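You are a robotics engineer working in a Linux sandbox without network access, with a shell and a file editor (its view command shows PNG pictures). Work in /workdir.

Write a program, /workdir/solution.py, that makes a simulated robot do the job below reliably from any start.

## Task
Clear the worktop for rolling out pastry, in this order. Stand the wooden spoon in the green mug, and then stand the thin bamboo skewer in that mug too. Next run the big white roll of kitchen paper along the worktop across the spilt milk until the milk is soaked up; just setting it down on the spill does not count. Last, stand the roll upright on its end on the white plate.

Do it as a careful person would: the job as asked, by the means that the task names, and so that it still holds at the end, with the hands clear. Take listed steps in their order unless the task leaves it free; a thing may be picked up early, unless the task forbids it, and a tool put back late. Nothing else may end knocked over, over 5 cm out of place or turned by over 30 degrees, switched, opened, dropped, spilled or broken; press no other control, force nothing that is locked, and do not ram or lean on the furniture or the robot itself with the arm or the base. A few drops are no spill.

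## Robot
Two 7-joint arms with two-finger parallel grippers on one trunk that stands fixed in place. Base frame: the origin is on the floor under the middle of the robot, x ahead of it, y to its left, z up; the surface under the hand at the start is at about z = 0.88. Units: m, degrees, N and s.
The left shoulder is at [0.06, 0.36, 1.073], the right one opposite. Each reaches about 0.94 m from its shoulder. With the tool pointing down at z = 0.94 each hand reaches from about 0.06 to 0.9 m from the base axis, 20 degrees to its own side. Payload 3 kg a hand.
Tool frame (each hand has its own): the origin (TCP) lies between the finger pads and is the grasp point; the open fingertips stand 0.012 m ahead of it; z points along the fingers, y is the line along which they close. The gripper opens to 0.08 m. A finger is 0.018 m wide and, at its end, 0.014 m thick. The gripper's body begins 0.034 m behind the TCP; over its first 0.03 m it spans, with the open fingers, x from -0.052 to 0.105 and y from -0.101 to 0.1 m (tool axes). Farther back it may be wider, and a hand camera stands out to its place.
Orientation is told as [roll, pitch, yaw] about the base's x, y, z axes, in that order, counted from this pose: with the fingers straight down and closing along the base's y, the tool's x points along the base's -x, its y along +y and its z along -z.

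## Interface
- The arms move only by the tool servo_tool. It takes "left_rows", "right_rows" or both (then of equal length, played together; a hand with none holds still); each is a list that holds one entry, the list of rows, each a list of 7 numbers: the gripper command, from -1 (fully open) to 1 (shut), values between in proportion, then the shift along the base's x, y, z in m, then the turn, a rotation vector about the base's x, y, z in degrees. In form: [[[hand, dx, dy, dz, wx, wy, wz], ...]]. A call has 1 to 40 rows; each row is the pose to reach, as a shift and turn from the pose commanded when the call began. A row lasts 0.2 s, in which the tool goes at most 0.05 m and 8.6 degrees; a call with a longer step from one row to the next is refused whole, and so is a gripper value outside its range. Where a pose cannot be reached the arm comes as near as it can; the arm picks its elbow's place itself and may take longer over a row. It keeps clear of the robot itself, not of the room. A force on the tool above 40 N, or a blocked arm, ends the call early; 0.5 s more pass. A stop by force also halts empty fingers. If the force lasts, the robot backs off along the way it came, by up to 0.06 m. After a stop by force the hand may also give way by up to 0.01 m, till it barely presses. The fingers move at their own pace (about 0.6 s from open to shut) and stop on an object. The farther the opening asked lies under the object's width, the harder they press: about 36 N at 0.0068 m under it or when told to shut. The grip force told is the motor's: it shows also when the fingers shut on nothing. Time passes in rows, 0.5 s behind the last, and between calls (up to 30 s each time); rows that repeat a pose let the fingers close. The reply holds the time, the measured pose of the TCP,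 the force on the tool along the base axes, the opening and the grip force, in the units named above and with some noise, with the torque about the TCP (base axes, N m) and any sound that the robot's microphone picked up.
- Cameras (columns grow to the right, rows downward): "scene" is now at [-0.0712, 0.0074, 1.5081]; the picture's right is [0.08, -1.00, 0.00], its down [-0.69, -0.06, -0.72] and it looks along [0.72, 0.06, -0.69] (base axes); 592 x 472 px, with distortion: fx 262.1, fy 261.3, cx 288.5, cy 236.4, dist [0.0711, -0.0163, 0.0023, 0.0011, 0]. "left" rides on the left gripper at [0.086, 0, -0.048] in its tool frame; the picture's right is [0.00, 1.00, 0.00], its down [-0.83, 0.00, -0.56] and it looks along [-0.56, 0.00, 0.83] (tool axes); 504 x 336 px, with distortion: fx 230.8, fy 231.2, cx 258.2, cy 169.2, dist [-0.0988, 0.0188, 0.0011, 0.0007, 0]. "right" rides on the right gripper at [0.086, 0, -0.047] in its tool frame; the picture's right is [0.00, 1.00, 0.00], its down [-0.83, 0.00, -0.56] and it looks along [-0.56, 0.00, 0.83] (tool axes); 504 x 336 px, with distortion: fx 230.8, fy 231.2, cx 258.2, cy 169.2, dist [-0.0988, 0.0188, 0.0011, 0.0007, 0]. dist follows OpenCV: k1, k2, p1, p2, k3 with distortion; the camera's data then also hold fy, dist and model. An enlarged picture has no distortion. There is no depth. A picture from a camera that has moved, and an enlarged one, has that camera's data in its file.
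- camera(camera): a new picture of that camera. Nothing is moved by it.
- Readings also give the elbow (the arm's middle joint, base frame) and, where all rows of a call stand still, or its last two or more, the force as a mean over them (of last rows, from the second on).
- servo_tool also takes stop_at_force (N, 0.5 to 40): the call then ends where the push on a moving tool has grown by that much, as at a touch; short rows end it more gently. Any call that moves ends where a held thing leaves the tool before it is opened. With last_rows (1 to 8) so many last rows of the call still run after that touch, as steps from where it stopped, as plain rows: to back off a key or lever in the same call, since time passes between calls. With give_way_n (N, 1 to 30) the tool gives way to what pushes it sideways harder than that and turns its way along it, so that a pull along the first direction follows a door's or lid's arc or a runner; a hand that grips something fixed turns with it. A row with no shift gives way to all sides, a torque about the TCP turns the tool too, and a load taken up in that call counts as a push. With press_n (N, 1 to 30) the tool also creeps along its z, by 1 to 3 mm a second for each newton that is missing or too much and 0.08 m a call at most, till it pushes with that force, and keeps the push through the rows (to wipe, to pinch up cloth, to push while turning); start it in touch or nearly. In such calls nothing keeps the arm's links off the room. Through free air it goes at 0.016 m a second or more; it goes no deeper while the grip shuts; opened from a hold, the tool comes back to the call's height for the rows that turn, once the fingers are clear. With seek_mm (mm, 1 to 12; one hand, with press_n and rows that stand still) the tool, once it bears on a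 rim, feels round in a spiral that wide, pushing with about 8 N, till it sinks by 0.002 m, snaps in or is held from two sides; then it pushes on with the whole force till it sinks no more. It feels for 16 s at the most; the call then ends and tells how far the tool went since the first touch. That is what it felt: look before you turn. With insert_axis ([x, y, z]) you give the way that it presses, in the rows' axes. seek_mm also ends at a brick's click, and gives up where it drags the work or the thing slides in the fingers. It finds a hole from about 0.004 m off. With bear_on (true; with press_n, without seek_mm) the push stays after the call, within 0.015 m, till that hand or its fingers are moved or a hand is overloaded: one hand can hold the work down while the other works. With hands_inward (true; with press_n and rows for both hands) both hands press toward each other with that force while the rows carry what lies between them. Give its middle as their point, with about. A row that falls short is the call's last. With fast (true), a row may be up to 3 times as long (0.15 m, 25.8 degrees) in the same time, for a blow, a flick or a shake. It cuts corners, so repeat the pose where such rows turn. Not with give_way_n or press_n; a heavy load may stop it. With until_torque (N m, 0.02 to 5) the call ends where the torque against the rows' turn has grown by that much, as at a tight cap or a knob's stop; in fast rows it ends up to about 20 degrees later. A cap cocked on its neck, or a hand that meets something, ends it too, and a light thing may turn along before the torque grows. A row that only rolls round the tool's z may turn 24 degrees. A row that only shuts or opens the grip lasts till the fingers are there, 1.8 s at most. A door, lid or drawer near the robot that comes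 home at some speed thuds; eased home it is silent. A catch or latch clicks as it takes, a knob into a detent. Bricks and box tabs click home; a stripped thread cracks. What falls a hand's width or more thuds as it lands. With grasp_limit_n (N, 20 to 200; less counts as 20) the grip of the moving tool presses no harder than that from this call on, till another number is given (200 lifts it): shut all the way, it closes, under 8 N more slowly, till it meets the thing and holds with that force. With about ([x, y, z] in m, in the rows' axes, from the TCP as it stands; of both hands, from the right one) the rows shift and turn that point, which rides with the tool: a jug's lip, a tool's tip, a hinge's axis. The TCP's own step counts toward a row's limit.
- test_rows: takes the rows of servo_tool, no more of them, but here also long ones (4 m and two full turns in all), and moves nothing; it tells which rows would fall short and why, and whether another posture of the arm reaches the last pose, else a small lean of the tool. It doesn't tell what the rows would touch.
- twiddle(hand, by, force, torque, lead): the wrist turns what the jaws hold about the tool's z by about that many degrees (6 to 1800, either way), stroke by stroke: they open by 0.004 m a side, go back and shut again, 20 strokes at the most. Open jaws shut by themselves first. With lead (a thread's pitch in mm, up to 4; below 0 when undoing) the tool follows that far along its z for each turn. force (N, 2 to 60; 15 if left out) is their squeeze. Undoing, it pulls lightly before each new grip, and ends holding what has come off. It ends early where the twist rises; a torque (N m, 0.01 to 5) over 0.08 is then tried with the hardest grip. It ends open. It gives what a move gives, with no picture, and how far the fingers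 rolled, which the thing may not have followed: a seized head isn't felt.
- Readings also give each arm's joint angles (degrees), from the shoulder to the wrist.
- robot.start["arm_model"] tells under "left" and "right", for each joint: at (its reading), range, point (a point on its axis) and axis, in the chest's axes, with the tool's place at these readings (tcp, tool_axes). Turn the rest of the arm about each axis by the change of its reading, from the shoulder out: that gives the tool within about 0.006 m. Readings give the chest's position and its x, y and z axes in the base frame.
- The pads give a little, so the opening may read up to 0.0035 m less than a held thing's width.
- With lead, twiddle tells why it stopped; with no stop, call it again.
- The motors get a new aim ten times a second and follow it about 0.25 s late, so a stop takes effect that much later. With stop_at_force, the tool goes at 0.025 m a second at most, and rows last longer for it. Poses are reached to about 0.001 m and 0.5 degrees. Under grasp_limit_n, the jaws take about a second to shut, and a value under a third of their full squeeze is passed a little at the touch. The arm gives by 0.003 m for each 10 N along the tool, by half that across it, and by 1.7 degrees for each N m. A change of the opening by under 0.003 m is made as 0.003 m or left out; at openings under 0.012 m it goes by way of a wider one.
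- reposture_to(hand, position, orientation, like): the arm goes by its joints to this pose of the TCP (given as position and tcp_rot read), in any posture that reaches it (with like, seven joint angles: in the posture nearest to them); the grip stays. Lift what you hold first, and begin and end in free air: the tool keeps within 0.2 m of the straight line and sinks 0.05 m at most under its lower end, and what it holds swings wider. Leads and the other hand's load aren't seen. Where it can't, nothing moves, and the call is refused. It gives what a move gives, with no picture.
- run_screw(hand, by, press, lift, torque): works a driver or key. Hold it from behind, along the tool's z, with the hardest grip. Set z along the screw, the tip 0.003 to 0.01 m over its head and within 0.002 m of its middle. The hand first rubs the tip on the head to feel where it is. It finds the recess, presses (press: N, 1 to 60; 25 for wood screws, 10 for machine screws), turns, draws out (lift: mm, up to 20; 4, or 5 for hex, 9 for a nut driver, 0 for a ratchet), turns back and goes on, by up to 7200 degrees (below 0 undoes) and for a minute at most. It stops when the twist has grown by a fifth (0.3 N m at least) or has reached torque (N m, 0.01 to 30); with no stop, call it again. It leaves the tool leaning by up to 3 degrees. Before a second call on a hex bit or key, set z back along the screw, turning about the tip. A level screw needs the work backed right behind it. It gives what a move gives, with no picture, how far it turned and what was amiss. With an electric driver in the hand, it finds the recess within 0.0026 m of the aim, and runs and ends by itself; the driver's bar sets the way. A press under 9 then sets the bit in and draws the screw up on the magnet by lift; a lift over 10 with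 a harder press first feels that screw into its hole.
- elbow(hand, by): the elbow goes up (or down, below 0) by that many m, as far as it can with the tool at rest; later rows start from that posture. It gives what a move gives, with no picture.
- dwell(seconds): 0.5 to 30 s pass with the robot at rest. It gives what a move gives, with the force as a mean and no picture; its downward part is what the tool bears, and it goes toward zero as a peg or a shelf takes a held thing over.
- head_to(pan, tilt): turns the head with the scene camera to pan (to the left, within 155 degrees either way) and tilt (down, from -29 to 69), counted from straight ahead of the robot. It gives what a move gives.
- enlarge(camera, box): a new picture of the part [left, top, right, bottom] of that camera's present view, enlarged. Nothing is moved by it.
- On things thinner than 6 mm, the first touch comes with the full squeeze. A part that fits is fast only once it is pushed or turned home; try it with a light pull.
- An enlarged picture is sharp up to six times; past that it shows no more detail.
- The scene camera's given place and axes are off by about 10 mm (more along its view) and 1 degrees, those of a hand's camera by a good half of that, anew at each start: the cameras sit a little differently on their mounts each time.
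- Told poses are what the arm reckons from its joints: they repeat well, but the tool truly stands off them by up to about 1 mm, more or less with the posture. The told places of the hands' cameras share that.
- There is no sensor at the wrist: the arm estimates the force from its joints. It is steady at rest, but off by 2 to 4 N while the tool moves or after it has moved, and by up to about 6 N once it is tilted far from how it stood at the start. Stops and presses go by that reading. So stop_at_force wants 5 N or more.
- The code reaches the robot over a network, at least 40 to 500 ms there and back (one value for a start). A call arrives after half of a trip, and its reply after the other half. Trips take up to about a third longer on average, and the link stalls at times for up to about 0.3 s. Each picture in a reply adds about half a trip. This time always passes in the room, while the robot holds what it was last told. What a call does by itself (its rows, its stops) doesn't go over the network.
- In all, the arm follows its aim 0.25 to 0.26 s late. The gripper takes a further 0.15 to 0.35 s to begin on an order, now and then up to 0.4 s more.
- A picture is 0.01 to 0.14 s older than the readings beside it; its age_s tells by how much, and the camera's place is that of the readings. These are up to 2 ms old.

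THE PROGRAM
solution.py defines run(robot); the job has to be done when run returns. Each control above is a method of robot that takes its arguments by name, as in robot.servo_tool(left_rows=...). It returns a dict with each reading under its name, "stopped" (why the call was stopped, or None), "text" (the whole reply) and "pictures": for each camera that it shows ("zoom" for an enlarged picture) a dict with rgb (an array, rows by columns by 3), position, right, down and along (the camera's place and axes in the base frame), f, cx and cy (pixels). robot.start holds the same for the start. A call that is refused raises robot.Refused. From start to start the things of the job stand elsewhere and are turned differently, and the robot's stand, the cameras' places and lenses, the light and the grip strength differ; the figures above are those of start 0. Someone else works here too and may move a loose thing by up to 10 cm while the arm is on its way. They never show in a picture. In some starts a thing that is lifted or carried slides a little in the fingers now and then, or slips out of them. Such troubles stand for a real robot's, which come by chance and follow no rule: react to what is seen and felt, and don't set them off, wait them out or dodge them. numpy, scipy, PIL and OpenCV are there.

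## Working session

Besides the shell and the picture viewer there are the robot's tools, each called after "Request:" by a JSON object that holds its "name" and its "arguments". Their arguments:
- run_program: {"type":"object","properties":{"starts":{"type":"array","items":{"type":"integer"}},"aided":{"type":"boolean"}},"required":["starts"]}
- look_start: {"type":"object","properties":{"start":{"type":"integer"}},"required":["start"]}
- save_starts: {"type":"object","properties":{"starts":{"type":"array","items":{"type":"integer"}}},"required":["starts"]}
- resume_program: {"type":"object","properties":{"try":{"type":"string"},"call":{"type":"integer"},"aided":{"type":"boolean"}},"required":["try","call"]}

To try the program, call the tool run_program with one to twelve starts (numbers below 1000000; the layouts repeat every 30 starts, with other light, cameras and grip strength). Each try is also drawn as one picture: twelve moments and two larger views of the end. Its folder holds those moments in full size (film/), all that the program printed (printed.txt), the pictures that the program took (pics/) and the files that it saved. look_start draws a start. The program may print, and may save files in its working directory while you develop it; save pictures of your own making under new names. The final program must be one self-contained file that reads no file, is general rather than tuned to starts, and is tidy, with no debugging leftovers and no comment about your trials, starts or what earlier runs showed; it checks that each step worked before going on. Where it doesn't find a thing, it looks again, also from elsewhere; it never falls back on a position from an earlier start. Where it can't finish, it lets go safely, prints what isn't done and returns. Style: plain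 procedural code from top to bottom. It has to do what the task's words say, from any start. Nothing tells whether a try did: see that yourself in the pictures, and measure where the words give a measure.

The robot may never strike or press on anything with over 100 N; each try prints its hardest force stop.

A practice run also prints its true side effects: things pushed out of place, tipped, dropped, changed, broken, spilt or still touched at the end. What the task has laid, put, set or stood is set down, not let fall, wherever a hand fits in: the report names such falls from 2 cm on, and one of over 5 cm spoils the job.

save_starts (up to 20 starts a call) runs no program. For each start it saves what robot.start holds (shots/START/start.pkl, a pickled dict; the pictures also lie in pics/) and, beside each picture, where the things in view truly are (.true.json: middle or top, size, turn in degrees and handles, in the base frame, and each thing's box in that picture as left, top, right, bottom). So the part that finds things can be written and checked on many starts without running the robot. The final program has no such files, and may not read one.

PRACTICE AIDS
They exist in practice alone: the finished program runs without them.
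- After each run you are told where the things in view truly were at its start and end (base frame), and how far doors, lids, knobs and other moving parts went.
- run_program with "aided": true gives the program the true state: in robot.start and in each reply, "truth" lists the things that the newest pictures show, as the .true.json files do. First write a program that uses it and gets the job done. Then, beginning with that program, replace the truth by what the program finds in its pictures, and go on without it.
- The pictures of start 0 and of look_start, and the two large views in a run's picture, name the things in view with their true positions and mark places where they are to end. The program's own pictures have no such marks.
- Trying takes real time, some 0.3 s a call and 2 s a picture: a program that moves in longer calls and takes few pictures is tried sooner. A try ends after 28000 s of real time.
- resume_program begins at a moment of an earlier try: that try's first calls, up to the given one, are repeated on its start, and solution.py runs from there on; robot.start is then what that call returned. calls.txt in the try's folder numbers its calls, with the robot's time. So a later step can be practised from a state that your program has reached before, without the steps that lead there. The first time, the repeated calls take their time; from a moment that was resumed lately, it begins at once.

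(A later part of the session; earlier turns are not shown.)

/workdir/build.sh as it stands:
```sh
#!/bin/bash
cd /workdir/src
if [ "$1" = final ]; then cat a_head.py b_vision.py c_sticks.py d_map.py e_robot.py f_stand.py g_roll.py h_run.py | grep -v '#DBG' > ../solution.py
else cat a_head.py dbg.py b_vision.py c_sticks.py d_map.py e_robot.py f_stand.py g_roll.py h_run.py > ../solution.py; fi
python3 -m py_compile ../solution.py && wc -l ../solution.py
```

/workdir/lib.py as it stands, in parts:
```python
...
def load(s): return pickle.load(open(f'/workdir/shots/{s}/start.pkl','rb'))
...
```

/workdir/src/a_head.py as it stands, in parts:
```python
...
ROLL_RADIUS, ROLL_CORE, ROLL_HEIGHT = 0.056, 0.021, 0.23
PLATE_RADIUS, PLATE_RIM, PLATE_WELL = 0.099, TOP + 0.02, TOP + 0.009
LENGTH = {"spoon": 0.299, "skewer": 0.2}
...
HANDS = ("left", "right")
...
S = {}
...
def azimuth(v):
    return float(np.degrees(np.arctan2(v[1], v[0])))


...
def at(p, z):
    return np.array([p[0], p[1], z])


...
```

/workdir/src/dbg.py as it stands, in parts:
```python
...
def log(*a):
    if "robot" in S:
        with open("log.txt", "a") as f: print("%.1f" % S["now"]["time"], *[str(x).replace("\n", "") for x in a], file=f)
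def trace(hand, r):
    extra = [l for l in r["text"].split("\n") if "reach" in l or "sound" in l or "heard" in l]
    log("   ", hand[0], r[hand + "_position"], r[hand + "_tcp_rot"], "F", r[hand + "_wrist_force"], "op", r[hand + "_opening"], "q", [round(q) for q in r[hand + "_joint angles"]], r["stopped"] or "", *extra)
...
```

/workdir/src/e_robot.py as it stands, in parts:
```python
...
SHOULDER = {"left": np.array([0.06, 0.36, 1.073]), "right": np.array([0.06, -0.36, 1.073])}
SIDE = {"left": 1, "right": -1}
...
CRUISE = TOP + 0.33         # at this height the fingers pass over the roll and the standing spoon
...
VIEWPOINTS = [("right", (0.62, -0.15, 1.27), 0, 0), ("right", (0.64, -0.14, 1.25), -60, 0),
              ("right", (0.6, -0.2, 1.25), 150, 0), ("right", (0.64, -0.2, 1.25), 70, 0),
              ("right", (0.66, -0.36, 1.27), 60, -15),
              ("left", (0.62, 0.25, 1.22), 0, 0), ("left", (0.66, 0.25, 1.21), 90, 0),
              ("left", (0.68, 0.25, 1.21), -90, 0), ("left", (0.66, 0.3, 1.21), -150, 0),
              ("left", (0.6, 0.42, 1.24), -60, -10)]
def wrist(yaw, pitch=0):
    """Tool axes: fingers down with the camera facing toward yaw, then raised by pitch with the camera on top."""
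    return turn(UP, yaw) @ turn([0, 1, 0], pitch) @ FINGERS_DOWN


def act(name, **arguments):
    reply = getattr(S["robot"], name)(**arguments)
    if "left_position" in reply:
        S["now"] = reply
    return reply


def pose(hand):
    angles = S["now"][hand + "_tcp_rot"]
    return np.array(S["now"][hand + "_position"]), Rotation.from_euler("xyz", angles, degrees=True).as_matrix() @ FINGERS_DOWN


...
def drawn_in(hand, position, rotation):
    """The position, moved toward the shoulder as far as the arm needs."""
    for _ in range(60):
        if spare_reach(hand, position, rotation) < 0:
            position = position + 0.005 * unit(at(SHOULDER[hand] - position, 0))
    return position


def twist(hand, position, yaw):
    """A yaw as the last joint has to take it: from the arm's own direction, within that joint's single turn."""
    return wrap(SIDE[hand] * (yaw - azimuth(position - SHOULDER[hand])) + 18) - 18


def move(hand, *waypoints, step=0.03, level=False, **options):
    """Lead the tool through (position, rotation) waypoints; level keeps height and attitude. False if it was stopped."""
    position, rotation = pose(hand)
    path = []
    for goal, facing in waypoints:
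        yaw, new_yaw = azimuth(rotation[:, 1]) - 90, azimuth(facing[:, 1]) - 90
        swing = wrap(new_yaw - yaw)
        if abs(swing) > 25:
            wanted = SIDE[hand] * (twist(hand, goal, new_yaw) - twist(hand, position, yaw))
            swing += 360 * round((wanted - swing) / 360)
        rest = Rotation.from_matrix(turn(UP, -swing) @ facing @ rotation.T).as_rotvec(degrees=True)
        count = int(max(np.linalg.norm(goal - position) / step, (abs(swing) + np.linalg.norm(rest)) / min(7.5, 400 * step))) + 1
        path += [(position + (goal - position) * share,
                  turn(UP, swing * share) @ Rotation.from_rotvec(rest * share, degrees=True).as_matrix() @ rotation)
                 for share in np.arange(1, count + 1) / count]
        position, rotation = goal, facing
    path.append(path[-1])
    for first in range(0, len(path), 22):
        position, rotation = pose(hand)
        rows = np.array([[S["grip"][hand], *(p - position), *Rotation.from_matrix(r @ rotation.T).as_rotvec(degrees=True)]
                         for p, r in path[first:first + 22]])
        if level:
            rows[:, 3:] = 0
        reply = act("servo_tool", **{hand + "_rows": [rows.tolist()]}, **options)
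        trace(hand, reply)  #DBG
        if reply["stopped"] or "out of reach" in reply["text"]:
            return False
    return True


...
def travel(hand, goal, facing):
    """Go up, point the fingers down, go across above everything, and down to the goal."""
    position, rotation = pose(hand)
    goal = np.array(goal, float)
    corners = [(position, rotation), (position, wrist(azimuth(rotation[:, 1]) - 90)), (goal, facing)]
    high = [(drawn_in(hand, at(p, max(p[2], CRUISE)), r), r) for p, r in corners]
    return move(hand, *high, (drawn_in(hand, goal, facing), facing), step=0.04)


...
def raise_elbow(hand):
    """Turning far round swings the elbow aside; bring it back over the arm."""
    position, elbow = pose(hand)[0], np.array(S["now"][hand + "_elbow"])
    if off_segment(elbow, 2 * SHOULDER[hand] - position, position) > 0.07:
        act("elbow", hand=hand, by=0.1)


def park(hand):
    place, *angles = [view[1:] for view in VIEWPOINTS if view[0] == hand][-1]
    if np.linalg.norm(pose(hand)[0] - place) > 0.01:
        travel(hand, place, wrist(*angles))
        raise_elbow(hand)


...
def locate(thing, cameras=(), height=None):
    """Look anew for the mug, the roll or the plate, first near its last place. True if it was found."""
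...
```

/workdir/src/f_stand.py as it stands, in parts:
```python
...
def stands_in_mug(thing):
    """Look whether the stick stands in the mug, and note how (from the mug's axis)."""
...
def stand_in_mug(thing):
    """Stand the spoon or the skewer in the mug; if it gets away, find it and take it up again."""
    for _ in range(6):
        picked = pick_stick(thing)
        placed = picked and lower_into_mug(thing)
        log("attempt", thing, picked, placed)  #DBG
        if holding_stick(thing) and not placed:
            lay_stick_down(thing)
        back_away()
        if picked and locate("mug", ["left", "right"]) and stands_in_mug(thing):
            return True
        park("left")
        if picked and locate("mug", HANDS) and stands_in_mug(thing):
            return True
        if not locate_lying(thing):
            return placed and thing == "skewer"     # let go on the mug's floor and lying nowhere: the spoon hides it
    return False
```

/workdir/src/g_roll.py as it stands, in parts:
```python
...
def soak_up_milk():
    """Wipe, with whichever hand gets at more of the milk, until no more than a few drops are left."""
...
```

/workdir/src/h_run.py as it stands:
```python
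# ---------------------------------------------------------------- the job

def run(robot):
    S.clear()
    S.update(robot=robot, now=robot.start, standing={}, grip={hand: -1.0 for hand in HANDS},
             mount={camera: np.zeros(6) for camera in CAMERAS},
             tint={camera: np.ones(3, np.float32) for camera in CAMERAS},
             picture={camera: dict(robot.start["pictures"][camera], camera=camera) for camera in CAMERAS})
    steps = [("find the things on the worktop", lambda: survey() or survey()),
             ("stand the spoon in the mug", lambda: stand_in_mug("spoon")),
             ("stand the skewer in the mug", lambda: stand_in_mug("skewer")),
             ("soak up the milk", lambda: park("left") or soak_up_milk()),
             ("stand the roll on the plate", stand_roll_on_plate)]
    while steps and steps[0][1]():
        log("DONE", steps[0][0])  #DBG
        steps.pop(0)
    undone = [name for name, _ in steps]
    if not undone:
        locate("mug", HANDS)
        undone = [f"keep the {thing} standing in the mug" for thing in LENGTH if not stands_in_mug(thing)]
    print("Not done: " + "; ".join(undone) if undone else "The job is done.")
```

```bash
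cd /workdir && python3 - <<'E'
import re
def sub(f,a,b):
    s=open('src/'+f).read(); assert s.count(a)==1,(f,a,s.count(a)); open('src/'+f,'w').write(s.replace(a,b))
sub('a_head.py','TOP + 0.009','TOP + 0.006')
sub('e_robot.py','''    reply = getattr(S["robot"], name)(**arguments)
    if "left_position" in reply:''','''    """Call a control and keep its readings; a refused move counts as one that was stopped."""
    try:
        reply = getattr(S["robot"], name)(**arguments)
    except S["robot"].Refused as refusal:
        log("REFUSED", name, refusal)  #DBG
        return dict(S["now"], stopped=str(refusal), text="")
    if "left_position" in reply:''')
sub('e_robot.py','''    corners = [(position, rotation), (position, wrist(azimuth(rotation[:, 1]) - 90)), (goal, facing)]
    high = [(drawn_in(hand, at(p, max(p[2], CRUISE)), r), r) for p, r in corners]
    return move(hand, *high, (drawn_in(hand, goal, facing), facing), step=0.04)
''','''    yaw = azimuth(rotation[:, 1]) - 90
    if rotation[2, 2] > -0.9:
        yaw -= SIDE[hand] * max(0, twist(hand, position, yaw) - 90)
    corners = [(position, rotation), (position, wrist(yaw)), (goal, facing)]
    high = [(drawn_in(hand, at(p, max(p[2], CRUISE)), r), r) for p, r in corners]
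    return move(hand, *high, (drawn_in(hand, goal, facing), facing), step=0.04)
''')
sub('e_robot.py','''    place, *angles = [view[1:] for view in VIEWPOINTS if view[0] == hand][-1]
    if np.linalg.norm(pose(hand)[0] - place) > 0.01:
        travel(hand, place, wrist(*angles))
        raise_elbow(hand)
''','''    """Take the empty hand to where it waits, with the arm in its plain posture."""
    place, yaw, pitch = [view[1:] for view in VIEWPOINTS if view[0] == hand][-1]
    arrived = np.linalg.norm(pose(hand)[0] - place) < 0.01 or travel(hand, place, wrist(yaw, pitch))
    if pose(hand)[0][2] > CRUISE - 0.03 and not (arrived and abs(S["now"][hand + "_joint angles"][2]) < 30):
        plain = [-SIDE[hand] * azimuth(place - SHOULDER[hand]), 10, 0, 90, 0, 90, twist(hand, np.array(place), yaw)]
        reply = act("reposture_to", hand=hand, position=list(place), orientation=[0, pitch, yaw], like=[float(q) for q in plain])
        trace(hand, reply)  #DBG
''')
sub('f_stand.py','''        if picked and locate("mug", ["left", "right"]) and stands_in_mug(thing):
            return True
        park("left")
        if picked and locate("mug", HANDS) and stands_in_mug(thing):
            return True
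''','''        standing = picked and locate("mug", HANDS) and stands_in_mug(thing)
        park("left")
        if standing or picked and locate("mug", HANDS) and stands_in_mug(thing):
            return True
''')
sub('h_run.py','lambda: park("left") or soak_up_milk()','soak_up_milk')
E
./build.sh; python3 - <<'E'
import pickle
s=pickle.load(open('/workdir/shots/0/start.pkl','rb'))
print(s['arm_model']['left']['range'])
E
```

```text
1159 ../solution.py
[[-164.0, 164.0], [-99.0, 99.0], [-164.0, 164.0], [6.0, 174.0], [-164.0, 164.0], [-33.0, 179.0], [-209.0, 119.0]]
```

Request:
{"name": "run_program", "arguments": {"starts": [37,61,62,63,64,65,66,68]}}

```text
start 37: the program ran to its end; ended at 257 s after 187 calls; force stops 0; side effects: none; picture: runs/012_start37/film.png
truly, at the start (base frame, m): wooden spoon middle [0.693, 0.414, 0.888], turned -88.0 degrees; mug middle [0.978, 0.366, 0.927], turned -41.0 degrees; bamboo skewer middle [0.587, 0.25, 0.882], turned -97.0 degrees; kitchen roll middle [0.679, -0.105, 0.995], turned -169.0 degrees; side plate middle [0.69, -0.3, 0.89], turned -90.0 degrees
truly, at the end (base frame, m): wooden spoon middle [0.811, 0.221, 0.888], turned 144.0 degrees; mug middle [0.978, 0.366, 0.927], turned -41.0 degrees; bamboo skewer middle [0.587, 0.25, 0.882], turned -97.0 degrees; kitchen roll middle [0.679, -0.105, 0.995], turned -169.0 degrees; side plate middle [0.69, -0.3, 0.89], turned -90.0 degrees; oven glove middle [0.656, -0.569, 0.894], turned -86.0 degrees; whisk middle [0.835, 0.56, 0.907], turned -87.0 degrees
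truly, parts that move: baking cupboard drawer slides from 0 (shut) to 475 (open) mm: 0 at the start, 0 to 0 on the way, 0 at the end; top tool cabinet drawer slides from 0 (shut) to 475 (open) mm: 0 at the start, 0 to 0 on the way, 0 at the end
Not done: stand the spoon in the mug; stand the skewer in the mug; soak up the milk; stand the roll on the plate

start 61: the program ran to its end; ended at 315 s after 175 calls; force stops 0; side effects: none; picture: runs/012_start61/film.png
truly, at the start (base frame, m): wooden spoon middle [0.601, 0.543, 0.888], turned -145.0 degrees; mug middle [0.801, 0.113, 0.927], turned -98.0 degrees; bamboo skewer middle [0.572, 0.326, 0.882], turned 80.0 degrees; kitchen roll middle [0.578, -0.075, 0.995], turned -151.0 degrees; side plate middle [0.64, -0.3, 0.89], turned -90.0 degrees
truly, at the end (base frame, m): wooden spoon middle [0.833, 0.088, 1.012], turned 123.0 degrees; mug middle [0.801, 0.113, 0.927], turned -98.0 degrees; bamboo skewer middle [0.808, 0.098, 0.975], turned -47.0 degrees; kitchen roll middle [0.639, -0.3, 1.001], turned -153.0 degrees; side plate middle [0.64, -0.3, 0.89], turned -90.0 degrees; whisk middle [0.785, 0.56, 0.907], turned -87.0 degrees; teaspoon middle [0.8, 0.31, 0.887], turned -82.0 degrees; oven door middle [0.997, -0.462, 1.023], turned to -0.0 degrees (shut 0.0, open 88.0); oven glove middle [0.606, -0.569, 0.894], turned -86.0 degrees
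truly, parts that move: oven door turns from 0 (shut) to 88 (open) degrees: -0 at the start, -0 to -0 on the way, -0 at the end; top tool cabinet drawer slides from 0 (shut) to 475 (open) mm: 0 at the start, 0 to 0 on the way, 0 at the end; second tool cabinet drawer slides from 0 (shut) to 475 (open) mm: 0 at the start, 0 to 0 on the way, 0 at the end; baking cupboard drawer slides from 0 (shut) to 475 (open) mm: 0 at the start, 0 to 0 on the way, 0 at the end
Not done: keep the skewer standing in the mug

start 62: the program ran to its end; ended at 326 s after 189 calls; force stops 0; side effects: skewer is still touched; picture: runs/012_start62/film.png
truly, at the start (base frame, m): wooden spoon middle [0.688, 0.407, 0.888], turned -98.0 degrees; mug middle [0.768, 0.172, 0.927], turned 39.0 degrees; bamboo skewer middle [0.545, 0.349, 0.882], turned -64.0 degrees; kitchen roll middle [0.575, -0.029, 0.995], turned 18.0 degrees; side plate middle [0.644, -0.22, 0.89], turned -86.0 degrees; teaspoon middle [0.8, 0.36, 0.887], turned -82.0 degrees
truly, at the end (base frame, m): wooden spoon middle [0.783, 0.118, 1.012], turned 126.0 degrees; mug middle [0.768, 0.172, 0.927], turned 39.0 degrees; bamboo skewer middle [0.659, 0.364, 1.247], turned -60.0 degrees; kitchen roll middle [0.575, -0.029, 0.995], turned 18.0 degrees; side plate middle [0.644, -0.22, 0.89], turned -86.0 degrees; oven glove middle [0.606, -0.519, 0.894], turned -86.0 degrees; teaspoon middle [0.8, 0.36, 0.887], turned -82.0 degrees; oven door middle [0.997, -0.412, 1.023], turned to -0.0 degrees (shut 0.0, open 88.0); whisk middle [0.785, 0.61, 0.907], turned -87.0 degrees
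truly, parts that move: oven door turns from 0 (shut) to 88 (open) degrees: -0 at the start, -0 to -0 on the way, -0 at the end; baking cupboard drawer slides from 0 (shut) to 475 (open) mm: 0 at the start, 0 to 0 on the way, 0 at the end; top tool cabinet drawer slides from 0 (shut) to 475 (open) mm: 0 at the start, 0 to 0 on the way, 0 at the end
Not done: stand the skewer in the mug; soak up the milk; stand the roll on the plate

start 63: the program ran to its end; ended at 629 s after 449 calls; force stops 0; side effects: none; picture: runs/012_start63/film.png
truly, at the start (base frame, m): wooden spoon middle [0.695, 0.352, 0.888], turned -97.0 degrees; mug middle [0.821, 0.078, 0.927], turned -129.0 degrees; bamboo skewer middle [0.599, 0.325, 0.882], turned 79.0 degrees; kitchen roll middle [0.604, -0.1, 0.995], turned -102.0 degrees; side plate middle [0.69, -0.3, 0.89], turned -90.0 degrees; pastry brush middle [0.93, -0.245, 0.886], turned -2.0 degrees; loaf tin middle [0.955, -0.145, 0.915], turned 2.0 degrees
truly, at the end (base frame, m): wooden spoon middle [0.653, 0.371, 0.888], turned 90.0 degrees; mug middle [0.817, 0.075, 0.927], turned -135.0 degrees; bamboo skewer middle [0.599, 0.325, 0.882], turned 79.0 degrees; kitchen roll middle [0.604, -0.1, 0.995], turned -102.0 degrees; side plate middle [0.69, -0.3, 0.89], turned -90.0 degrees; oven glove middle [0.656, -0.569, 0.894], turned -86.0 degrees; whisk middle [0.835, 0.56, 0.907], turned -87.0 degrees
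truly, parts that move: baking cupboard drawer slides from 0 (shut) to 475 (open) mm: 0 at the start, 0 to 0 on the way, 0 at the end
Not done: stand the spoon in the mug; stand the skewer in the mug; soak up the milk; stand the roll on the plate

start 64: the program ran to its end; ended at 338 s after 206 calls; force stops 0; side effects: none; picture: runs/012_start64/film.png
truly, at the start (base frame, m): wooden spoon middle [0.591, 0.406, 0.888], turned 97.0 degrees; mug middle [0.844, -0.043, 0.927], turned 50.0 degrees; bamboo skewer middle [0.687, 0.249, 0.882], turned -74.0 degrees; kitchen roll middle [0.617, -0.135, 0.995], turned -27.0 degrees; side plate middle [0.69, -0.35, 0.89], turned -90.0 degrees
truly, at the end (base frame, m): wooden spoon middle [0.843, -0.108, 1.012], turned 105.0 degrees; mug middle [0.843, -0.043, 0.927], turned 51.0 degrees; bamboo skewer middle [0.826, -0.091, 0.978], turned -53.0 degrees; kitchen roll middle [0.688, -0.351, 1.001], turned -28.0 degrees; side plate middle [0.69, -0.35, 0.89], turned -90.0 degrees; whisk middle [0.835, 0.51, 0.907], turned -87.0 degrees
truly, parts that move: baking cupboard drawer slides from 0 (shut) to 475 (open) mm: 0 at the start, 0 to 0 on the way, 0 at the end; oven door turns from 0 (shut) to 88 (open) degrees: -0 at the start, -0 to -0 on the way, -0 at the end
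Not done: keep the skewer standing in the mug

start 65: the program ran to its end; ended at 257 s after 168 calls; force stops 0; side effects: none; picture: runs/012_start65/film.png
truly, at the start (base frame, m): wooden spoon middle [0.693, 0.371, 0.888], turned 93.0 degrees; mug middle [0.883, 0.032, 0.927], turned 5.0 degrees; bamboo skewer middle [0.599, 0.507, 0.882], turned -82.0 degrees; kitchen roll middle [0.663, -0.071, 0.995], turned -150.0 degrees; side plate middle [0.662, -0.292, 0.89], turned -8.0 degrees
truly, at the end (base frame, m): wooden spoon middle [0.886, -0.016, 1.012], turned 116.0 degrees; mug middle [0.883, 0.032, 0.927], turned 5.0 degrees; bamboo skewer middle [0.864, -0.003, 0.977], turned -48.0 degrees; kitchen roll middle [0.661, -0.294, 1.001], turned -154.0 degrees; side plate middle [0.662, -0.292, 0.89], turned -8.0 degrees; oven glove middle [0.656, -0.569, 0.894], turned -86.0 degrees; whisk middle [0.835, 0.56, 0.907], turned -87.0 degrees
truly, parts that move: baking cupboard drawer slides from 0 (shut) to 475 (open) mm: 0 at the start, 0 to 0 on the way, 0 at the end
The job is done.

start 66: the program ran to its end; ended at 313 s after 169 calls; force stops 0; side effects: none; picture: runs/012_start66/film.png
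truly, at the start (base frame, m): wooden spoon middle [0.629, 0.568, 0.888], turned 96.0 degrees; mug middle [0.817, 0.107, 0.927], turned 75.0 degrees; bamboo skewer middle [0.56, 0.278, 0.882], turned 94.0 degrees; kitchen roll middle [0.644, -0.062, 0.995], turned 47.0 degrees; side plate middle [0.69, -0.3, 0.89], turned -90.0 degrees
truly, at the end (base frame, m): wooden spoon middle [0.836, 0.044, 1.012], turned 117.0 degrees; mug middle [0.817, 0.107, 0.927], turned 75.0 degrees; bamboo skewer middle [0.812, 0.057, 0.975], turned 130.0 degrees; kitchen roll middle [0.69, -0.299, 1.001], turned 47.0 degrees; side plate middle [0.69, -0.3, 0.89], turned -90.0 degrees; oven glove middle [0.656, -0.569, 0.894], turned -86.0 degrees; whisk middle [0.835, 0.56, 0.907], turned -87.0 degrees
truly, parts that move: baking cupboard drawer slides from 0 (shut) to 475 (open) mm: 0 at the start, 0 to 0 on the way, 0 at the end; top tool cabinet drawer slides from 0 (shut) to 475 (open) mm: 0 at the start, 0 to 0 on the way, 0 at the end; kitchen scale tare button slides from 0 (shut) to 2 (open) mm: -0 at the start, -0 to -0 on the way, -0 at the end; second tool cabinet drawer slides from 0 (shut) to 475 (open) mm: 0 at the start, 0 to 0 on the way, 0 at the end; oven door turns from 0 (shut) to 88 (open) degrees: -0 at the start, -0 to -0 on the way, -0 at the end
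Not done: keep the skewer standing in the mug

start 68: the program ran to its end; ended at 313 s after 204 calls; force stops 0; side effects: none; picture: runs/012_start68/film.png
truly, at the start (base frame, m): wooden spoon middle [0.701, 0.517, 0.888], turned 87.0 degrees; mug middle [0.821, 0.104, 0.927], turned 176.0 degrees; bamboo skewer middle [0.624, 0.261, 0.882], turned 34.0 degrees; kitchen roll middle [0.713, -0.09, 0.995], turned 28.0 degrees; side plate middle [0.69, -0.3, 0.89], turned -90.0 degrees
truly, at the end (base frame, m): wooden spoon middle [0.865, 0.058, 1.012], turned 119.0 degrees; mug middle [0.821, 0.104, 0.927], turned 176.0 degrees; bamboo skewer middle [0.841, 0.069, 0.975], turned 134.0 degrees; kitchen roll middle [0.691, -0.301, 1.001], turned 29.0 degrees; side plate middle [0.69, -0.3, 0.89], turned -90.0 degrees; oven glove middle [0.656, -0.569, 0.894], turned -86.0 degrees; whisk middle [0.835, 0.56, 0.907], turned -87.0 degrees
truly, parts that move: baking cupboard drawer slides from 0 (shut) to 475 (open) mm: 0 at the start, 0 to 0 on the way, 0 at the end; top tool cabinet drawer slides from 0 (shut) to 475 (open) mm: 0 at the start, 0 to 0 on the way, 0 at the end; oven door turns from 0 (shut) to 88 (open) degrees: -0 at the start, -0 to -0 on the way, -0 at the end
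Not done: keep the skewer standing in the mug
```

```bash
cd /workdir && cat > lg <<'E'
#!/bin/bash
# lg RUN START from to [all]
f=runs/$1_start$2/log.txt
awk -v a=${3:-0} -v b=${4:-9999} '$1>=a && $1<=b' $f | sed -e 's/; the commanded pose[^;]*\(heard\|$\)/ \1/' -e 's/the force on the tool changed by as much as was asked/FORCE/' -e 's/hand out of reach, approached as far as the arm can/OOR/' -e 's/, /,/g' -e 's/  */ /g' -e 's/array//g' | if [ -z "$5" ]; then grep -E -v '^[0-9.]+ [lr] \[.*\] ?$' ; else cat; fi | cut -c1-210
E
chmod +x lg; ./lg 012 37 44 9999 | head -60; echo; ./lg 012 63 44 200 
```

```text
63.1 lying spoon [[0.6878 0.5568 0.887 ] [0.6998 0.259 0.887 ]]
66.0 low look [[0.6884 0.5621 0.887 ] [0.6992 0.2642 0.887 ]]
73.4 l [0.6761,0.5344,1.0095] [3.9,0.8,-87.9] F [0.1,-0.6,-0.3] op 0.0 q [-26,17,10,106,-4,53,-101] stopped in row 6 (left hand): the held thing left the tool 
73.4 attempt spoon True False
77.5 locate mug [0.9641 0.3768 0.975 ] 0.9
77.5 standing spoon [-0.5 -0.1786 -0.0653]
77.5 stands spoon None
81.8 locate mug [0.9646 0.3771 0.975 ] 0.6
81.8 standing spoon [-0.5 -0.3571 -0.1057]
81.8 stands spoon None
81.8 lying spoon [[0.7011 0.5733 0.887 ] [0.6971 0.2753 0.887 ]]
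88.9 lying spoon [[0.7015 0.5675 0.887 ] [0.694 0.2696 0.887 ]]
91.9 low look [[0.7027 0.5729 0.887 ] [0.6937 0.275 0.887 ]]
97.3 l [0.6992,0.4939,0.9245] [7.6,1.5,-91.4] F [-0.4,0.1,1.7] op 0.0 q [-24,25,13,110,-8,38,-98] stopped in row 4 (left hand): the held thing left the tool 
97.3 attempt spoon False False
105.0 lying spoon [[0.7012 0.5729 0.887 ] [0.6974 0.275 0.887 ]]
111.0 lying spoon [[0.702 0.5681 0.887 ] [0.6941 0.2702 0.887 ]]
113.9 low look None
116.2 lying spoon [[0.728 0.4833 0.887 ] [0.7263 0.1853 0.887 ]]
120.9 lying spoon [[0.7287 0.48 0.887 ] [0.7234 0.1821 0.887 ]]
123.9 low look [[0.7301 0.4821 0.887 ] [0.7226 0.1842 0.887 ]]
131.5 l [0.7062,0.4489,1.0107] [5.1,0.4,-91.2] F [0.6,-0.9,-0.7] op 0.0 q [-22,19,16,104,-6,52,-95] stopped in row 5 (left hand): the held thing left the tool 
131.5 attempt spoon True False
135.8 locate mug [0.9642 0.3774 0.975 ] 0.5
135.8 standing spoon [-0.5 -0.1077 -0.0569]
135.8 stands spoon None
139.9 locate mug [0.9641 0.3771 0.975 ] 0.3
139.9 standing spoon [-0.5 -0.3607 -0.0769]
139.9 stands spoon None
139.9 lying spoon [[0.7211 0.4848 0.887 ] [0.7332 0.187 0.887 ]]
147.0 lying spoon [[0.7211 0.4858 0.887 ] [0.7319 0.188 0.887 ]]
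149.9 low look [[0.722 0.4878 0.887 ] [0.7314 0.19 0.887 ]]
169.6 l [0.667,0.319,1.1947] [46.4,89.7,-162.8] F [3.8,2.2,-1.2] op 0.0 q [-22,-10,20,132,132,46,42] stopped in row 22 (left hand): the held thing left the tool 
169.6 attempt spoon True False
173.9 locate mug [0.9643 0.3776 0.975 ] 0.5
173.9 standing spoon [-0.5 -0.5 -0.0638]
173.9 stands spoon None
186.2 locate mug [0.964 0.3773 0.975 ] 0.5
186.2 standing spoon [-0.4987 -0.3691 -0.0724]
186.2 stands spoon None
186.2 lying spoon [[0.9344 0.1326 0.887 ] [0.6913 0.305 0.887 ]]
197.8 l [0.7743,0.208,1.2112] [-4.0,6.6,127.6] F [1.2,-0.3,-0.5] op 0.036 q [45,64,-102,50,80,108,119] left OOR: row 9 (row 9: joint 7 at its end (1 is at the shoulder); short by 0.011 m and 8.0 degrees)
197.8 lying spoon [[0.9285 0.137 0.887 ] [0.6865 0.3108 0.887 ]]
199.5 l [0.7607,0.2112,1.2102] [-2.1,3.2,127.7] F [0.5,-3.0,-1.1] op 0.036 q [42,70,-114,48,92,118,119] left OOR: row 3 (row 3: joint 7 at its end (1 is at the shoulder); short by 0.011 m and 4.0 degrees)
199.5 lying spoon [[0.9318 0.1321 0.887 ] [0.6922 0.3093 0.887 ]]
201.0 l [0.7561,0.2124,1.2103] [-1.3,2.0,127.7] F [1.0,-0.8,-0.2] op 0.036 q [42,69,-114,47,91,119,119] left OOR: row 2 (row 2: joint 7 at its end (1 is at the shoulder); short by 0.006 m and 2.0 degrees)
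201.0 lying spoon [[0.9323 0.1318 0.887 ] [0.6927 0.309 0.887 ]]
202.8 l [0.754,0.2128,1.209] [-1.1,1.3,127.8] F [1.1,0.0,-0.2] op 0.036 q [41,69,-114,46,91,119,119] left OOR: row 3 (row 3: joint 7 at its end (1 is at the shoulder); short by 0.009 m and 3.0 degrees)
202.8 lying spoon [[0.9327 0.1315 0.887 ] [0.6931 0.3087 0.887 ]]
204.6 l [0.7475,0.2122,1.2089] [-0.1,0.0,127.2] F [0.9,-1.0,0.5] op 0.036 q [42,67,-110,45,86,120,119] left OOR: row 3 (row 3: joint 7 at its end (1 is at the shoulder); short by 0.012 m and 4.0 degrees)
204.6 lying spoon [[0.9323 0.1318 0.887 ] [0.6927 0.309 0.887 ]]
206.3 l [0.7478,0.2123,1.2102] [-0.2,0.1,127.3] F [0.1,0.1,1.3] op 0.036 q [41,69,-113,45,90,121,119] left OOR: row 3 (row 3: joint 7 at its end (1 is at the shoulder); short by 0.013 m and 4.0 degrees)
206.3 lying spoon [[0.9327 0.1315 0.887 ] [0.6931 0.3087 0.887 ]]
208.3 l [0.7485,0.2121,1.2092] [-0.4,0.7,127.6] F [1.6,-1.6,-0.3] op 0.036 q [42,69,-114,47,90,120,118] left OOR: row 3 (row 3: joint 7 at its end (1 is at the shoulder); short by 0.011 m and 3.0 degrees)
208.3 attempt spoon False False
210.4 l [0.7472,0.2118,1.2124] [-0.4,0.7,127.6] F [-0.1,-0.9,-0.5] op 0.04 q [42,69,-114,46,90,121,119] left OOR: row 1 (row 1: joint 7 at its end (1 is at the shoulder); short by 0.012 m and 0.0 degrees)
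222.4 lying spoon [[0.9341 0.1322 0.887 ] [0.6912 0.3049 0.887 ]]
232.9 l [0.7737,0.2057,1.2109] [-4.4,6.4,127.9] F [1.4,-1.6,1.0] op 0.036 q [45,67,-108,50,86,111,119] left OOR: row 9 (row 9: joint 7 at its end (1 is at the shoulder); short by 0.01 m and 7.0 degrees)
232.9 lying spoon [[0.9288 0.1357 0.887 ] [0.6871 0.3101 0.887 ]]
234.5 l [0.765,0.2076,1.2102] [-3.3,4.5,127.9] F [1.5,-0.6,0.3] op 0.036 q [45,67,-108,50,85,113,119] left OOR: row 2 (row 2: joint 7 at its end (1 is at the shoulder); short by 0.004 m and 2.0 degrees)

61.0 lying spoon [[0.7122 0.4931 0.887 ] [0.6775 0.1971 0.887 ]]
63.8 low look [[0.7139 0.4984 0.887 ] [0.6781 0.2025 0.887 ]]
82.6 locate mug [0.8981 0.0839 0.975 ] 66.1
82.6 held spoon (([-0.1912,-0. , 0.0245]),([ 1. ,-0. , 0.0067]))
87.1 locate mug [0.8977 0.0841 0.975 ] 0.5
87.1 held spoon (([-0.1882, 0. , 0.0188]),([0.9997,0. ,0.0226]))
91.9 locate mug [0.8935 0.0837 0.975 ] 4.2
95.3 l [0.8969,0.083,1.098] [-1.8,82.4,119.8] F [0.5,-2.2,2.3] op 0.0109 q [5,49,13,63,92,41,67] stopped in row 13 (left hand): FORCE 
95.3 foot [0.0008 0.005 0.0249]
99.3 held spoon (([-0.1879,-0. , 0.0303]),([ 0.9997, 0. ,-0.0247]))
100.6 locate mug [0.8976 0.0839 0.975 ] 4.1
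100.6 held spoon (([-0.1881,-0. , 0.0292]),([ 0.9996, 0. ,-0.0275]))
105.2 locate mug [0.8983 0.0839 0.975 ] 0.6
108.8 l [0.8987,0.0815,1.0989] [-0.2,78.0,121.2] F [-0.6,-3.7,1.7] op 0.0106 q [6,49,12,61,85,40,74] stopped in row 14 (left hand): FORCE 
108.8 foot [-0.0049 0.0067 0.0248]
112.8 held spoon (([-0.1868, 0. , 0.0446]),([ 0.9954,-0. ,-0.0961]))
114.1 locate mug [0.8978 0.0838 0.975 ] 0.5
114.1 held spoon (([-0.1861,-0. , 0.0431]),([ 0.9953, 0. ,-0.0974]))
118.8 locate mug [0.8978 0.0839 0.975 ] 0.1
122.5 l [0.8958,0.0835,1.0996] [-3.5,75.2,118.6] F [-2.0,-3.2,1.2] op 0.0106 q [6,48,12,62,81,38,76] stopped in row 14 (left hand): FORCE 
122.5 foot [-0.0026 0.0061 0.0247]
126.4 held spoon (([-0.1842, 0. , 0.0534]),([ 0.9897,-0. ,-0.1434]))
126.4 attempt spoon True False
140.6 l [0.6521,0.3002,0.897] [0.1,0.0,90.2] F [-0.3,-0.1,0.5] op 0.0109 q [-6,22,12,117,-7,42,101] stopped in row 15 (left hand): FORCE 
144.7 locate mug [0.8977 0.0839 0.975 ] 0.2
144.7 standing spoon [-0.5 -0.3935 0. ]
144.7 stands spoon None
152.6 locate mug [0.8322 0.0906 0.975 ] 65.8
152.6 standing spoon [-0.5 -0.5 -0.4399]
152.6 stands spoon None
152.6 lying spoon [[0.6523 0.215 0.887 ] [0.6546 0.513 0.887 ]]
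162.5 lying spoon [[0.653 0.2254 0.887 ] [0.6516 0.5234 0.887 ]]
165.2 low look None
167.3 lying spoon [[0.6532 0.2238 0.887 ] [0.6518 0.5218 0.887 ]]
170.1 low look [[0.6528 0.2203 0.887 ] [0.6528 0.5183 0.887 ]]
182.4 locate mug [0.8974 0.084 0.975 ] 65.5
182.4 held spoon (([-0.1912,-0. , 0.0262]),([ 1. ,-0. , 0.0023]))
187.0 locate mug [0.8977 0.0839 0.975 ] 0.3
187.0 held spoon (([-0.187 ,-0. , 0.0205]),([0.9998,0. ,0.019 ]))
191.7 locate mug [0.8909 0.0814 0.975 ] 7.3
194.7 l [0.8922,0.0904,1.101] [-1.6,85.5,120.0] F [-0.7,-3.8,0.6] op 0.0108 q [1,48,18,66,94,42,62] stopped in row 11 (left hand): FORCE 
194.7 foot [0.0047 0.0043 0.0289]
198.5 held spoon (([-0.1876, 0. , 0.0329]),([ 0.9994, 0. ,-0.0341]))
199.8 locate mug [0.8968 0.082 0.975 ] 5.9
199.8 held spoon (([-0.1876, 0. , 0.031 ]),([ 0.9994,-0. ,-0.0347]))
```

```bash
cd /workdir && ./lg 012 62 100 9999 | head -50; ./lg 012 62 100 175 all | grep ' l \[' | head -40; cat dev/vt.py
```

```text
113.7 locate mug [0.7535 0.1592 0.975 ] 0.3
113.7 held spoon (([-0.2233,-0. ,-0.0039]),([0.9976,0. ,0.0693]))
118.3 locate mug [0.7535 0.1593 0.975 ] 0.1
118.3 held spoon (([-0.2244, 0. ,-0.0047]),([ 0.9978,-0. , 0.0664]))
123.3 locate mug [0.7534 0.159 0.975 ] 0.3
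132.0 l [0.7883,0.1072,1.0924] [-0.6,69.6,123.5] F [-2.0,2.2,-2.9] op 0.0111 q [-2,26,21,96,89,32,65] stopped in row 8 (left hand): FORCE 
132.0 foot [-0.0107 0.0171 -0.0003]
132.0 attempt spoon True True
136.1 locate mug [0.7534 0.1595 0.975 ] 0.5
136.1 standing spoon [0.9177 0.9591 0.9853]
136.1 stands spoon [[-0.017 0.022 0.884 ] [ 0.0792 -0.1035 1.1378]]
146.9 DONE stand the spoon in the mug
156.9 lying skewer [[0.5886 0.2596 0.882 ] [0.5018 0.4387 0.882 ]]
159.9 low look [[0.5897 0.2571 0.882 ] [0.5027 0.4361 0.882 ]]
163.8 l [0.5745,0.2897,0.8926] [0.0,-0.2,115.9] F [-1.4,-0.1,-1.8] op 0.0359 q [-112,-23,120,132,32,40,102] stopped in row 5 (left hand): FORCE 
175.7 l [0.6199,0.3458,1.1027] [0.4,54.9,111.4] F [-1.6,0.4,-2.4] op 0.0 q [-138,2,126,124,61,64,67] stopped in row 12 (left hand): the held thing left the tool 
175.7 attempt skewer True False
179.9 locate mug [0.7538 0.1596 0.975 ] 0.4
179.9 standing skewer [-0.0009 -0.0006 0.1013]
179.9 stands skewer None
194.0 locate mug [0.7536 0.1594 0.975 ] 0.3
194.0 standing skewer [-0.0038 -0.0004 -0. ]
194.0 stands skewer None
194.0 lying skewer [[0.652 0.1976 0.882 ] [0.5975 0.389 0.882 ]]
200.6 lying skewer [[0.6527 0.1984 0.882 ] [0.5978 0.3896 0.882 ]]
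203.6 low look [[0.6555 0.1883 0.882 ] [0.6009 0.3797 0.882 ]]
207.2 l [0.6078,0.3571,0.8928] [0.5,0.0,-73.7] F [-1.9,-1.2,-1.0] op 0.0359 q [-6,15,6,128,-3,36,-71] stopped in row 4 (left hand): FORCE 
223.2 locate mug [0.7533 0.1591 0.975 ] 0.4
223.2 held skewer (([-0.1823,-0. , 0.0115]),([1. ,0. ,0.0002]))
227.9 attempt skewer True False
232.0 locate mug [0.7546 0.1589 0.975 ] 1.2
232.0 standing skewer [-0.0007 -0.0002 0.2793]
232.0 stands skewer None
243.2 locate mug [0.7535 0.159 0.975 ] 1.0
243.2 standing skewer [-0.0003 -0. 0.1465]
243.2 stands skewer None
325.8 lying skewer None
100.2 l [0.7101,0.5142,0.9271] [7.1,3.4,-100.4] F [-1.1,-0.2,-3.6] op 0.0111 q [-20,27,7,106,-5,40,-111] 
105.2 l [0.5188,0.4879,1.0094] [0.1,-0.1,-4.8] F [0.8,0.7,-3.8] op 0.0111 q [-21,-8,6,137,1,50,-21] 
109.3 l [0.6192,0.3791,1.01] [-0.5,0.3,90.1] F [-1.0,-0.4,-2.0] op 0.0111 q [-17,6,16,121,-2,53,89] 
113.7 l [0.6188,0.3798,1.1937] [0.2,89.7,123.9] F [-1.6,3.5,-4.5] op 0.0111 q [-27,-6,5,130,97,80,55] 
118.3 l [0.747,0.1682,1.2331] [179.9,85.9,-56.5] F [-2.9,3.7,-2.7] op 0.0111 q [-16,11,24,107,112,54,53] 
120.3 l [0.7486,0.1685,1.2194] [-179.8,85.9,-56.2] F [-1.9,2.0,-3.1] op 0.0111 q [-16,12,24,107,113,55,51] 
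123.3 l [0.747,0.168,1.1692] [178.5,86.6,-57.4] F [-2.0,2.8,-2.2] op 0.0111 q [-15,15,24,110,115,56,45] 
128.8 l [0.7855,0.1108,1.1033] [0.1,71.6,124.2] F [-2.5,2.5,-3.1] op 0.0111 q [-4,25,22,97,92,33,63] 
129.8 l [0.7881,0.1084,1.1011] [-0.5,69.6,123.1] F [-2.5,2.4,-4.3] op 0.0111 q [-2,26,21,96,88,33,66] 
132.0 l [0.7883,0.1072,1.0924] [-0.6,69.6,123.5] F [-2.0,2.2,-2.9] op 0.0111 q [-2,26,21,96,89,32,65] stopped in row 8 (left hand): FORCE 
133.7 l [0.7883,0.1073,1.0924] [-0.6,69.6,123.5] F [-2.3,2.3,-3.3] op 0.04 q [-2,26,21,96,89,32,65] 
136.1 l [0.7305,0.1929,1.141] [-0.7,69.6,123.5] F [-1.4,0.8,-3.2] op 0.04 q [-10,10,18,111,89,42,66] 
142.7 l [0.704,0.2374,1.2164] [0.1,-1.9,48.6] F [0.2,-0.3,-1.5] op 0.04 q [2,19,12,72,-6,88,62] 
146.9 l [0.6004,0.4203,1.239] [0.1,-9.9,-59.8] F [-0.7,-1.2,-1.4] op 0.04 q [-13,-6,3,101,10,81,-71] 
148.5 l [0.6004,0.4205,1.2395] [0.1,-9.9,-59.8] F [-0.7,-0.4,-1.4] op 0.0359 q [-13,-6,3,101,10,81,-71] 
153.6 l [0.58,0.3169,1.2158] [-0.2,-0.3,79.3] F [-0.2,1.0,-1.0] op 0.0359 q [-11,-8,15,106,2,81,83] 
156.9 l [0.5741,0.2901,0.9999] [0.1,0.1,115.5] F [-1.0,-0.1,-1.5] op 0.0359 q [-84,-5,91,130,6,51,119] 
159.9 l [0.5735,0.2895,0.9154] [0.2,0.1,115.9] F [-1.4,-0.3,-2.1] op 0.0359 q [-108,-20,116,132,28,43,104] 
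162.1 l [0.5733,0.2904,0.8955] [-0.2,0.2,115.9] F [-1.1,-0.3,-1.2] op 0.0359 q [-111,-22,120,132,31,40,102] 
163.8 l [0.5745,0.2897,0.8926] [0.0,-0.2,115.9] F [-1.4,-0.1,-1.8] op 0.0359 q [-112,-23,120,132,32,40,102] stopped in row 5 (left hand): FORCE 
165.5 l [0.5745,0.2897,0.8927] [0.0,-0.2,116.0] F [-1.5,0.1,-2.2] op 0.0024 q [-112,-23,120,132,32,40,102] 
167.1 l [0.5744,0.2902,0.9224] [0.0,-0.2,115.9] F [-0.7,0.8,-0.9] op 0.0024 q [-106,-20,114,132,27,43,105] 
171.0 l [0.6188,0.3454,1.01] [0.2,0.3,89.8] F [-0.8,0.2,-1.9] op 0.0024 q [-108,-20,105,120,24,57,75] 
import sys,time,pickle; sys.path.insert(0,'/workdir')
from lib import save,grid as mosaic,load,truth,loadpic
for f in ('a_head','dbg','b_vision','c_sticks','d_map','e_robot','f_stand','g_roll'):
    try: exec(open(f'/workdir/src/{f}.py').read())
    except FileNotFoundError: pass
np.set_printoptions(precision=1,suppress=True,linewidth=200)
STARTS=[31,34,37,38,41,46,48,50,52,53,58,59]
def reset():
    S['mount']={c:np.zeros(6) for c in CAMERAS}; S['tint']={c:np.ones(3,np.float32) for c in CAMERAS}
def views(s,cal=True):
    V=pickle.load(open(f'/workdir/runs/008_start{s}/views.pkl','rb'))
    for c,p,T in V: p['camera']=c
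    reset(); P=[v[1] for v in V]
    if cal:
        S['mount']=pickle.load(open('/workdir/dev/cal.pkl','rb'))[s]; balance_white(P)
    return P,V[-1][2]
def tpos(T,k):
    if k=='mug': t=T['mug']; return at(np.array(t['centre'])-.0185*heading(t['yaw']),MUG_RIM)
    if k=='roll': return at(T['kitchen roll']['centre'],TOP+ROLL_HEIGHT)
    if k=='plate': return at(T['side plate']['centre'],PLATE_RIM)
```

```bash
cd /workdir && ./lg 012 62 207 250 all | head -40; grep -n -A3 "^2[0-9][0-9]" runs/012_start62/calls.txt | head -0; sed -n 1,3p runs/012_start62/calls.txt | cut -c1-200
```

```text
207.2 l [0.6078,0.3571,0.8928] [0.5,0.0,-73.7] F [-1.9,-1.2,-1.0] op 0.0359 q [-6,15,6,128,-3,36,-71] stopped in row 4 (left hand): FORCE 
209.0 l [0.6079,0.3571,0.8928] [0.5,0.0,-73.7] F [-1.9,-1.2,-1.0] op 0.0024 q [-6,15,6,128,-3,36,-71] 
210.7 l [0.6074,0.3567,0.9224] [0.5,0.0,-73.7] F [-0.8,-0.7,-3.1] op 0.0024 q [-6,12,7,128,-2,40,-72] 
215.7 l [0.5497,0.3972,1.0102] [-0.5,0.2,17.3] F [-1.5,0.0,-2.1] op 0.0024 q [-11,-5,6,134,1,51,12] 
218.7 l [0.6185,0.3467,1.0099] [0.4,-0.1,90.3] F [-0.1,-0.2,-2.2] op 0.0024 q [-8,6,10,121,-1,54,93] 
223.2 l [0.6187,0.3454,1.1346] [15.3,89.9,139.1] F [-2.2,2.1,-3.6] op 0.0024 q [-18,-2,1,135,101,78,47] 
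223.2 locate mug [0.7533 0.1591 0.975 ] 0.4
223.2 held skewer (([-0.1823,-0. , 0.0115]),([1. ,0. ,0.0002]))
227.9 l [0.7344,0.1431,1.1928] [13.6,89.8,137.3] F [-1.2,3.9,-3.2] op 0.0 q [-4,10,14,110,114,52,51] 
227.9 attempt skewer True False
229.5 l [0.7344,0.1432,1.1926] [120.7,89.7,-115.5] F [-1.3,3.7,-3.4] op 0.04 q [-4,10,14,110,114,52,51] 
232.0 l [0.6729,0.2352,1.2026] [121.6,89.7,-114.5] F [-1.2,1.8,-3.3] op 0.04 q [-10,-2,9,124,109,63,53] 
232.0 locate mug [0.7546 0.1589 0.975 ] 1.2
232.0 standing skewer [-0.0007 -0.0002 0.2793]
232.0 stands skewer None
238.6 l [0.6657,0.2535,1.2139] [-0.2,-1.3,64.6] F [0.5,-1.5,-1.5] op 0.04 q [0,10,11,85,-3,85,76] 
243.2 l [0.6004,0.4197,1.2391] [0.2,-9.7,-60.1] F [-0.5,0.0,-2.3] op 0.04 q [-9,-6,-1,101,9,81,-71] 
243.2 locate mug [0.7535 0.159 0.975 ] 1.0
243.2 standing skewer [-0.0003 -0. 0.1465]
243.2 stands skewer None
249.0 l [0.6001,0.42,1.2403] [0.0,-9.9,-59.9] F [-0.5,-1.6,-2.5] op 0.04 q [-9,-6,-1,101,9,81,-71] 
1 0.1 s enlarge
2 0.3 s enlarge
3 2.9 s servo_tool
```

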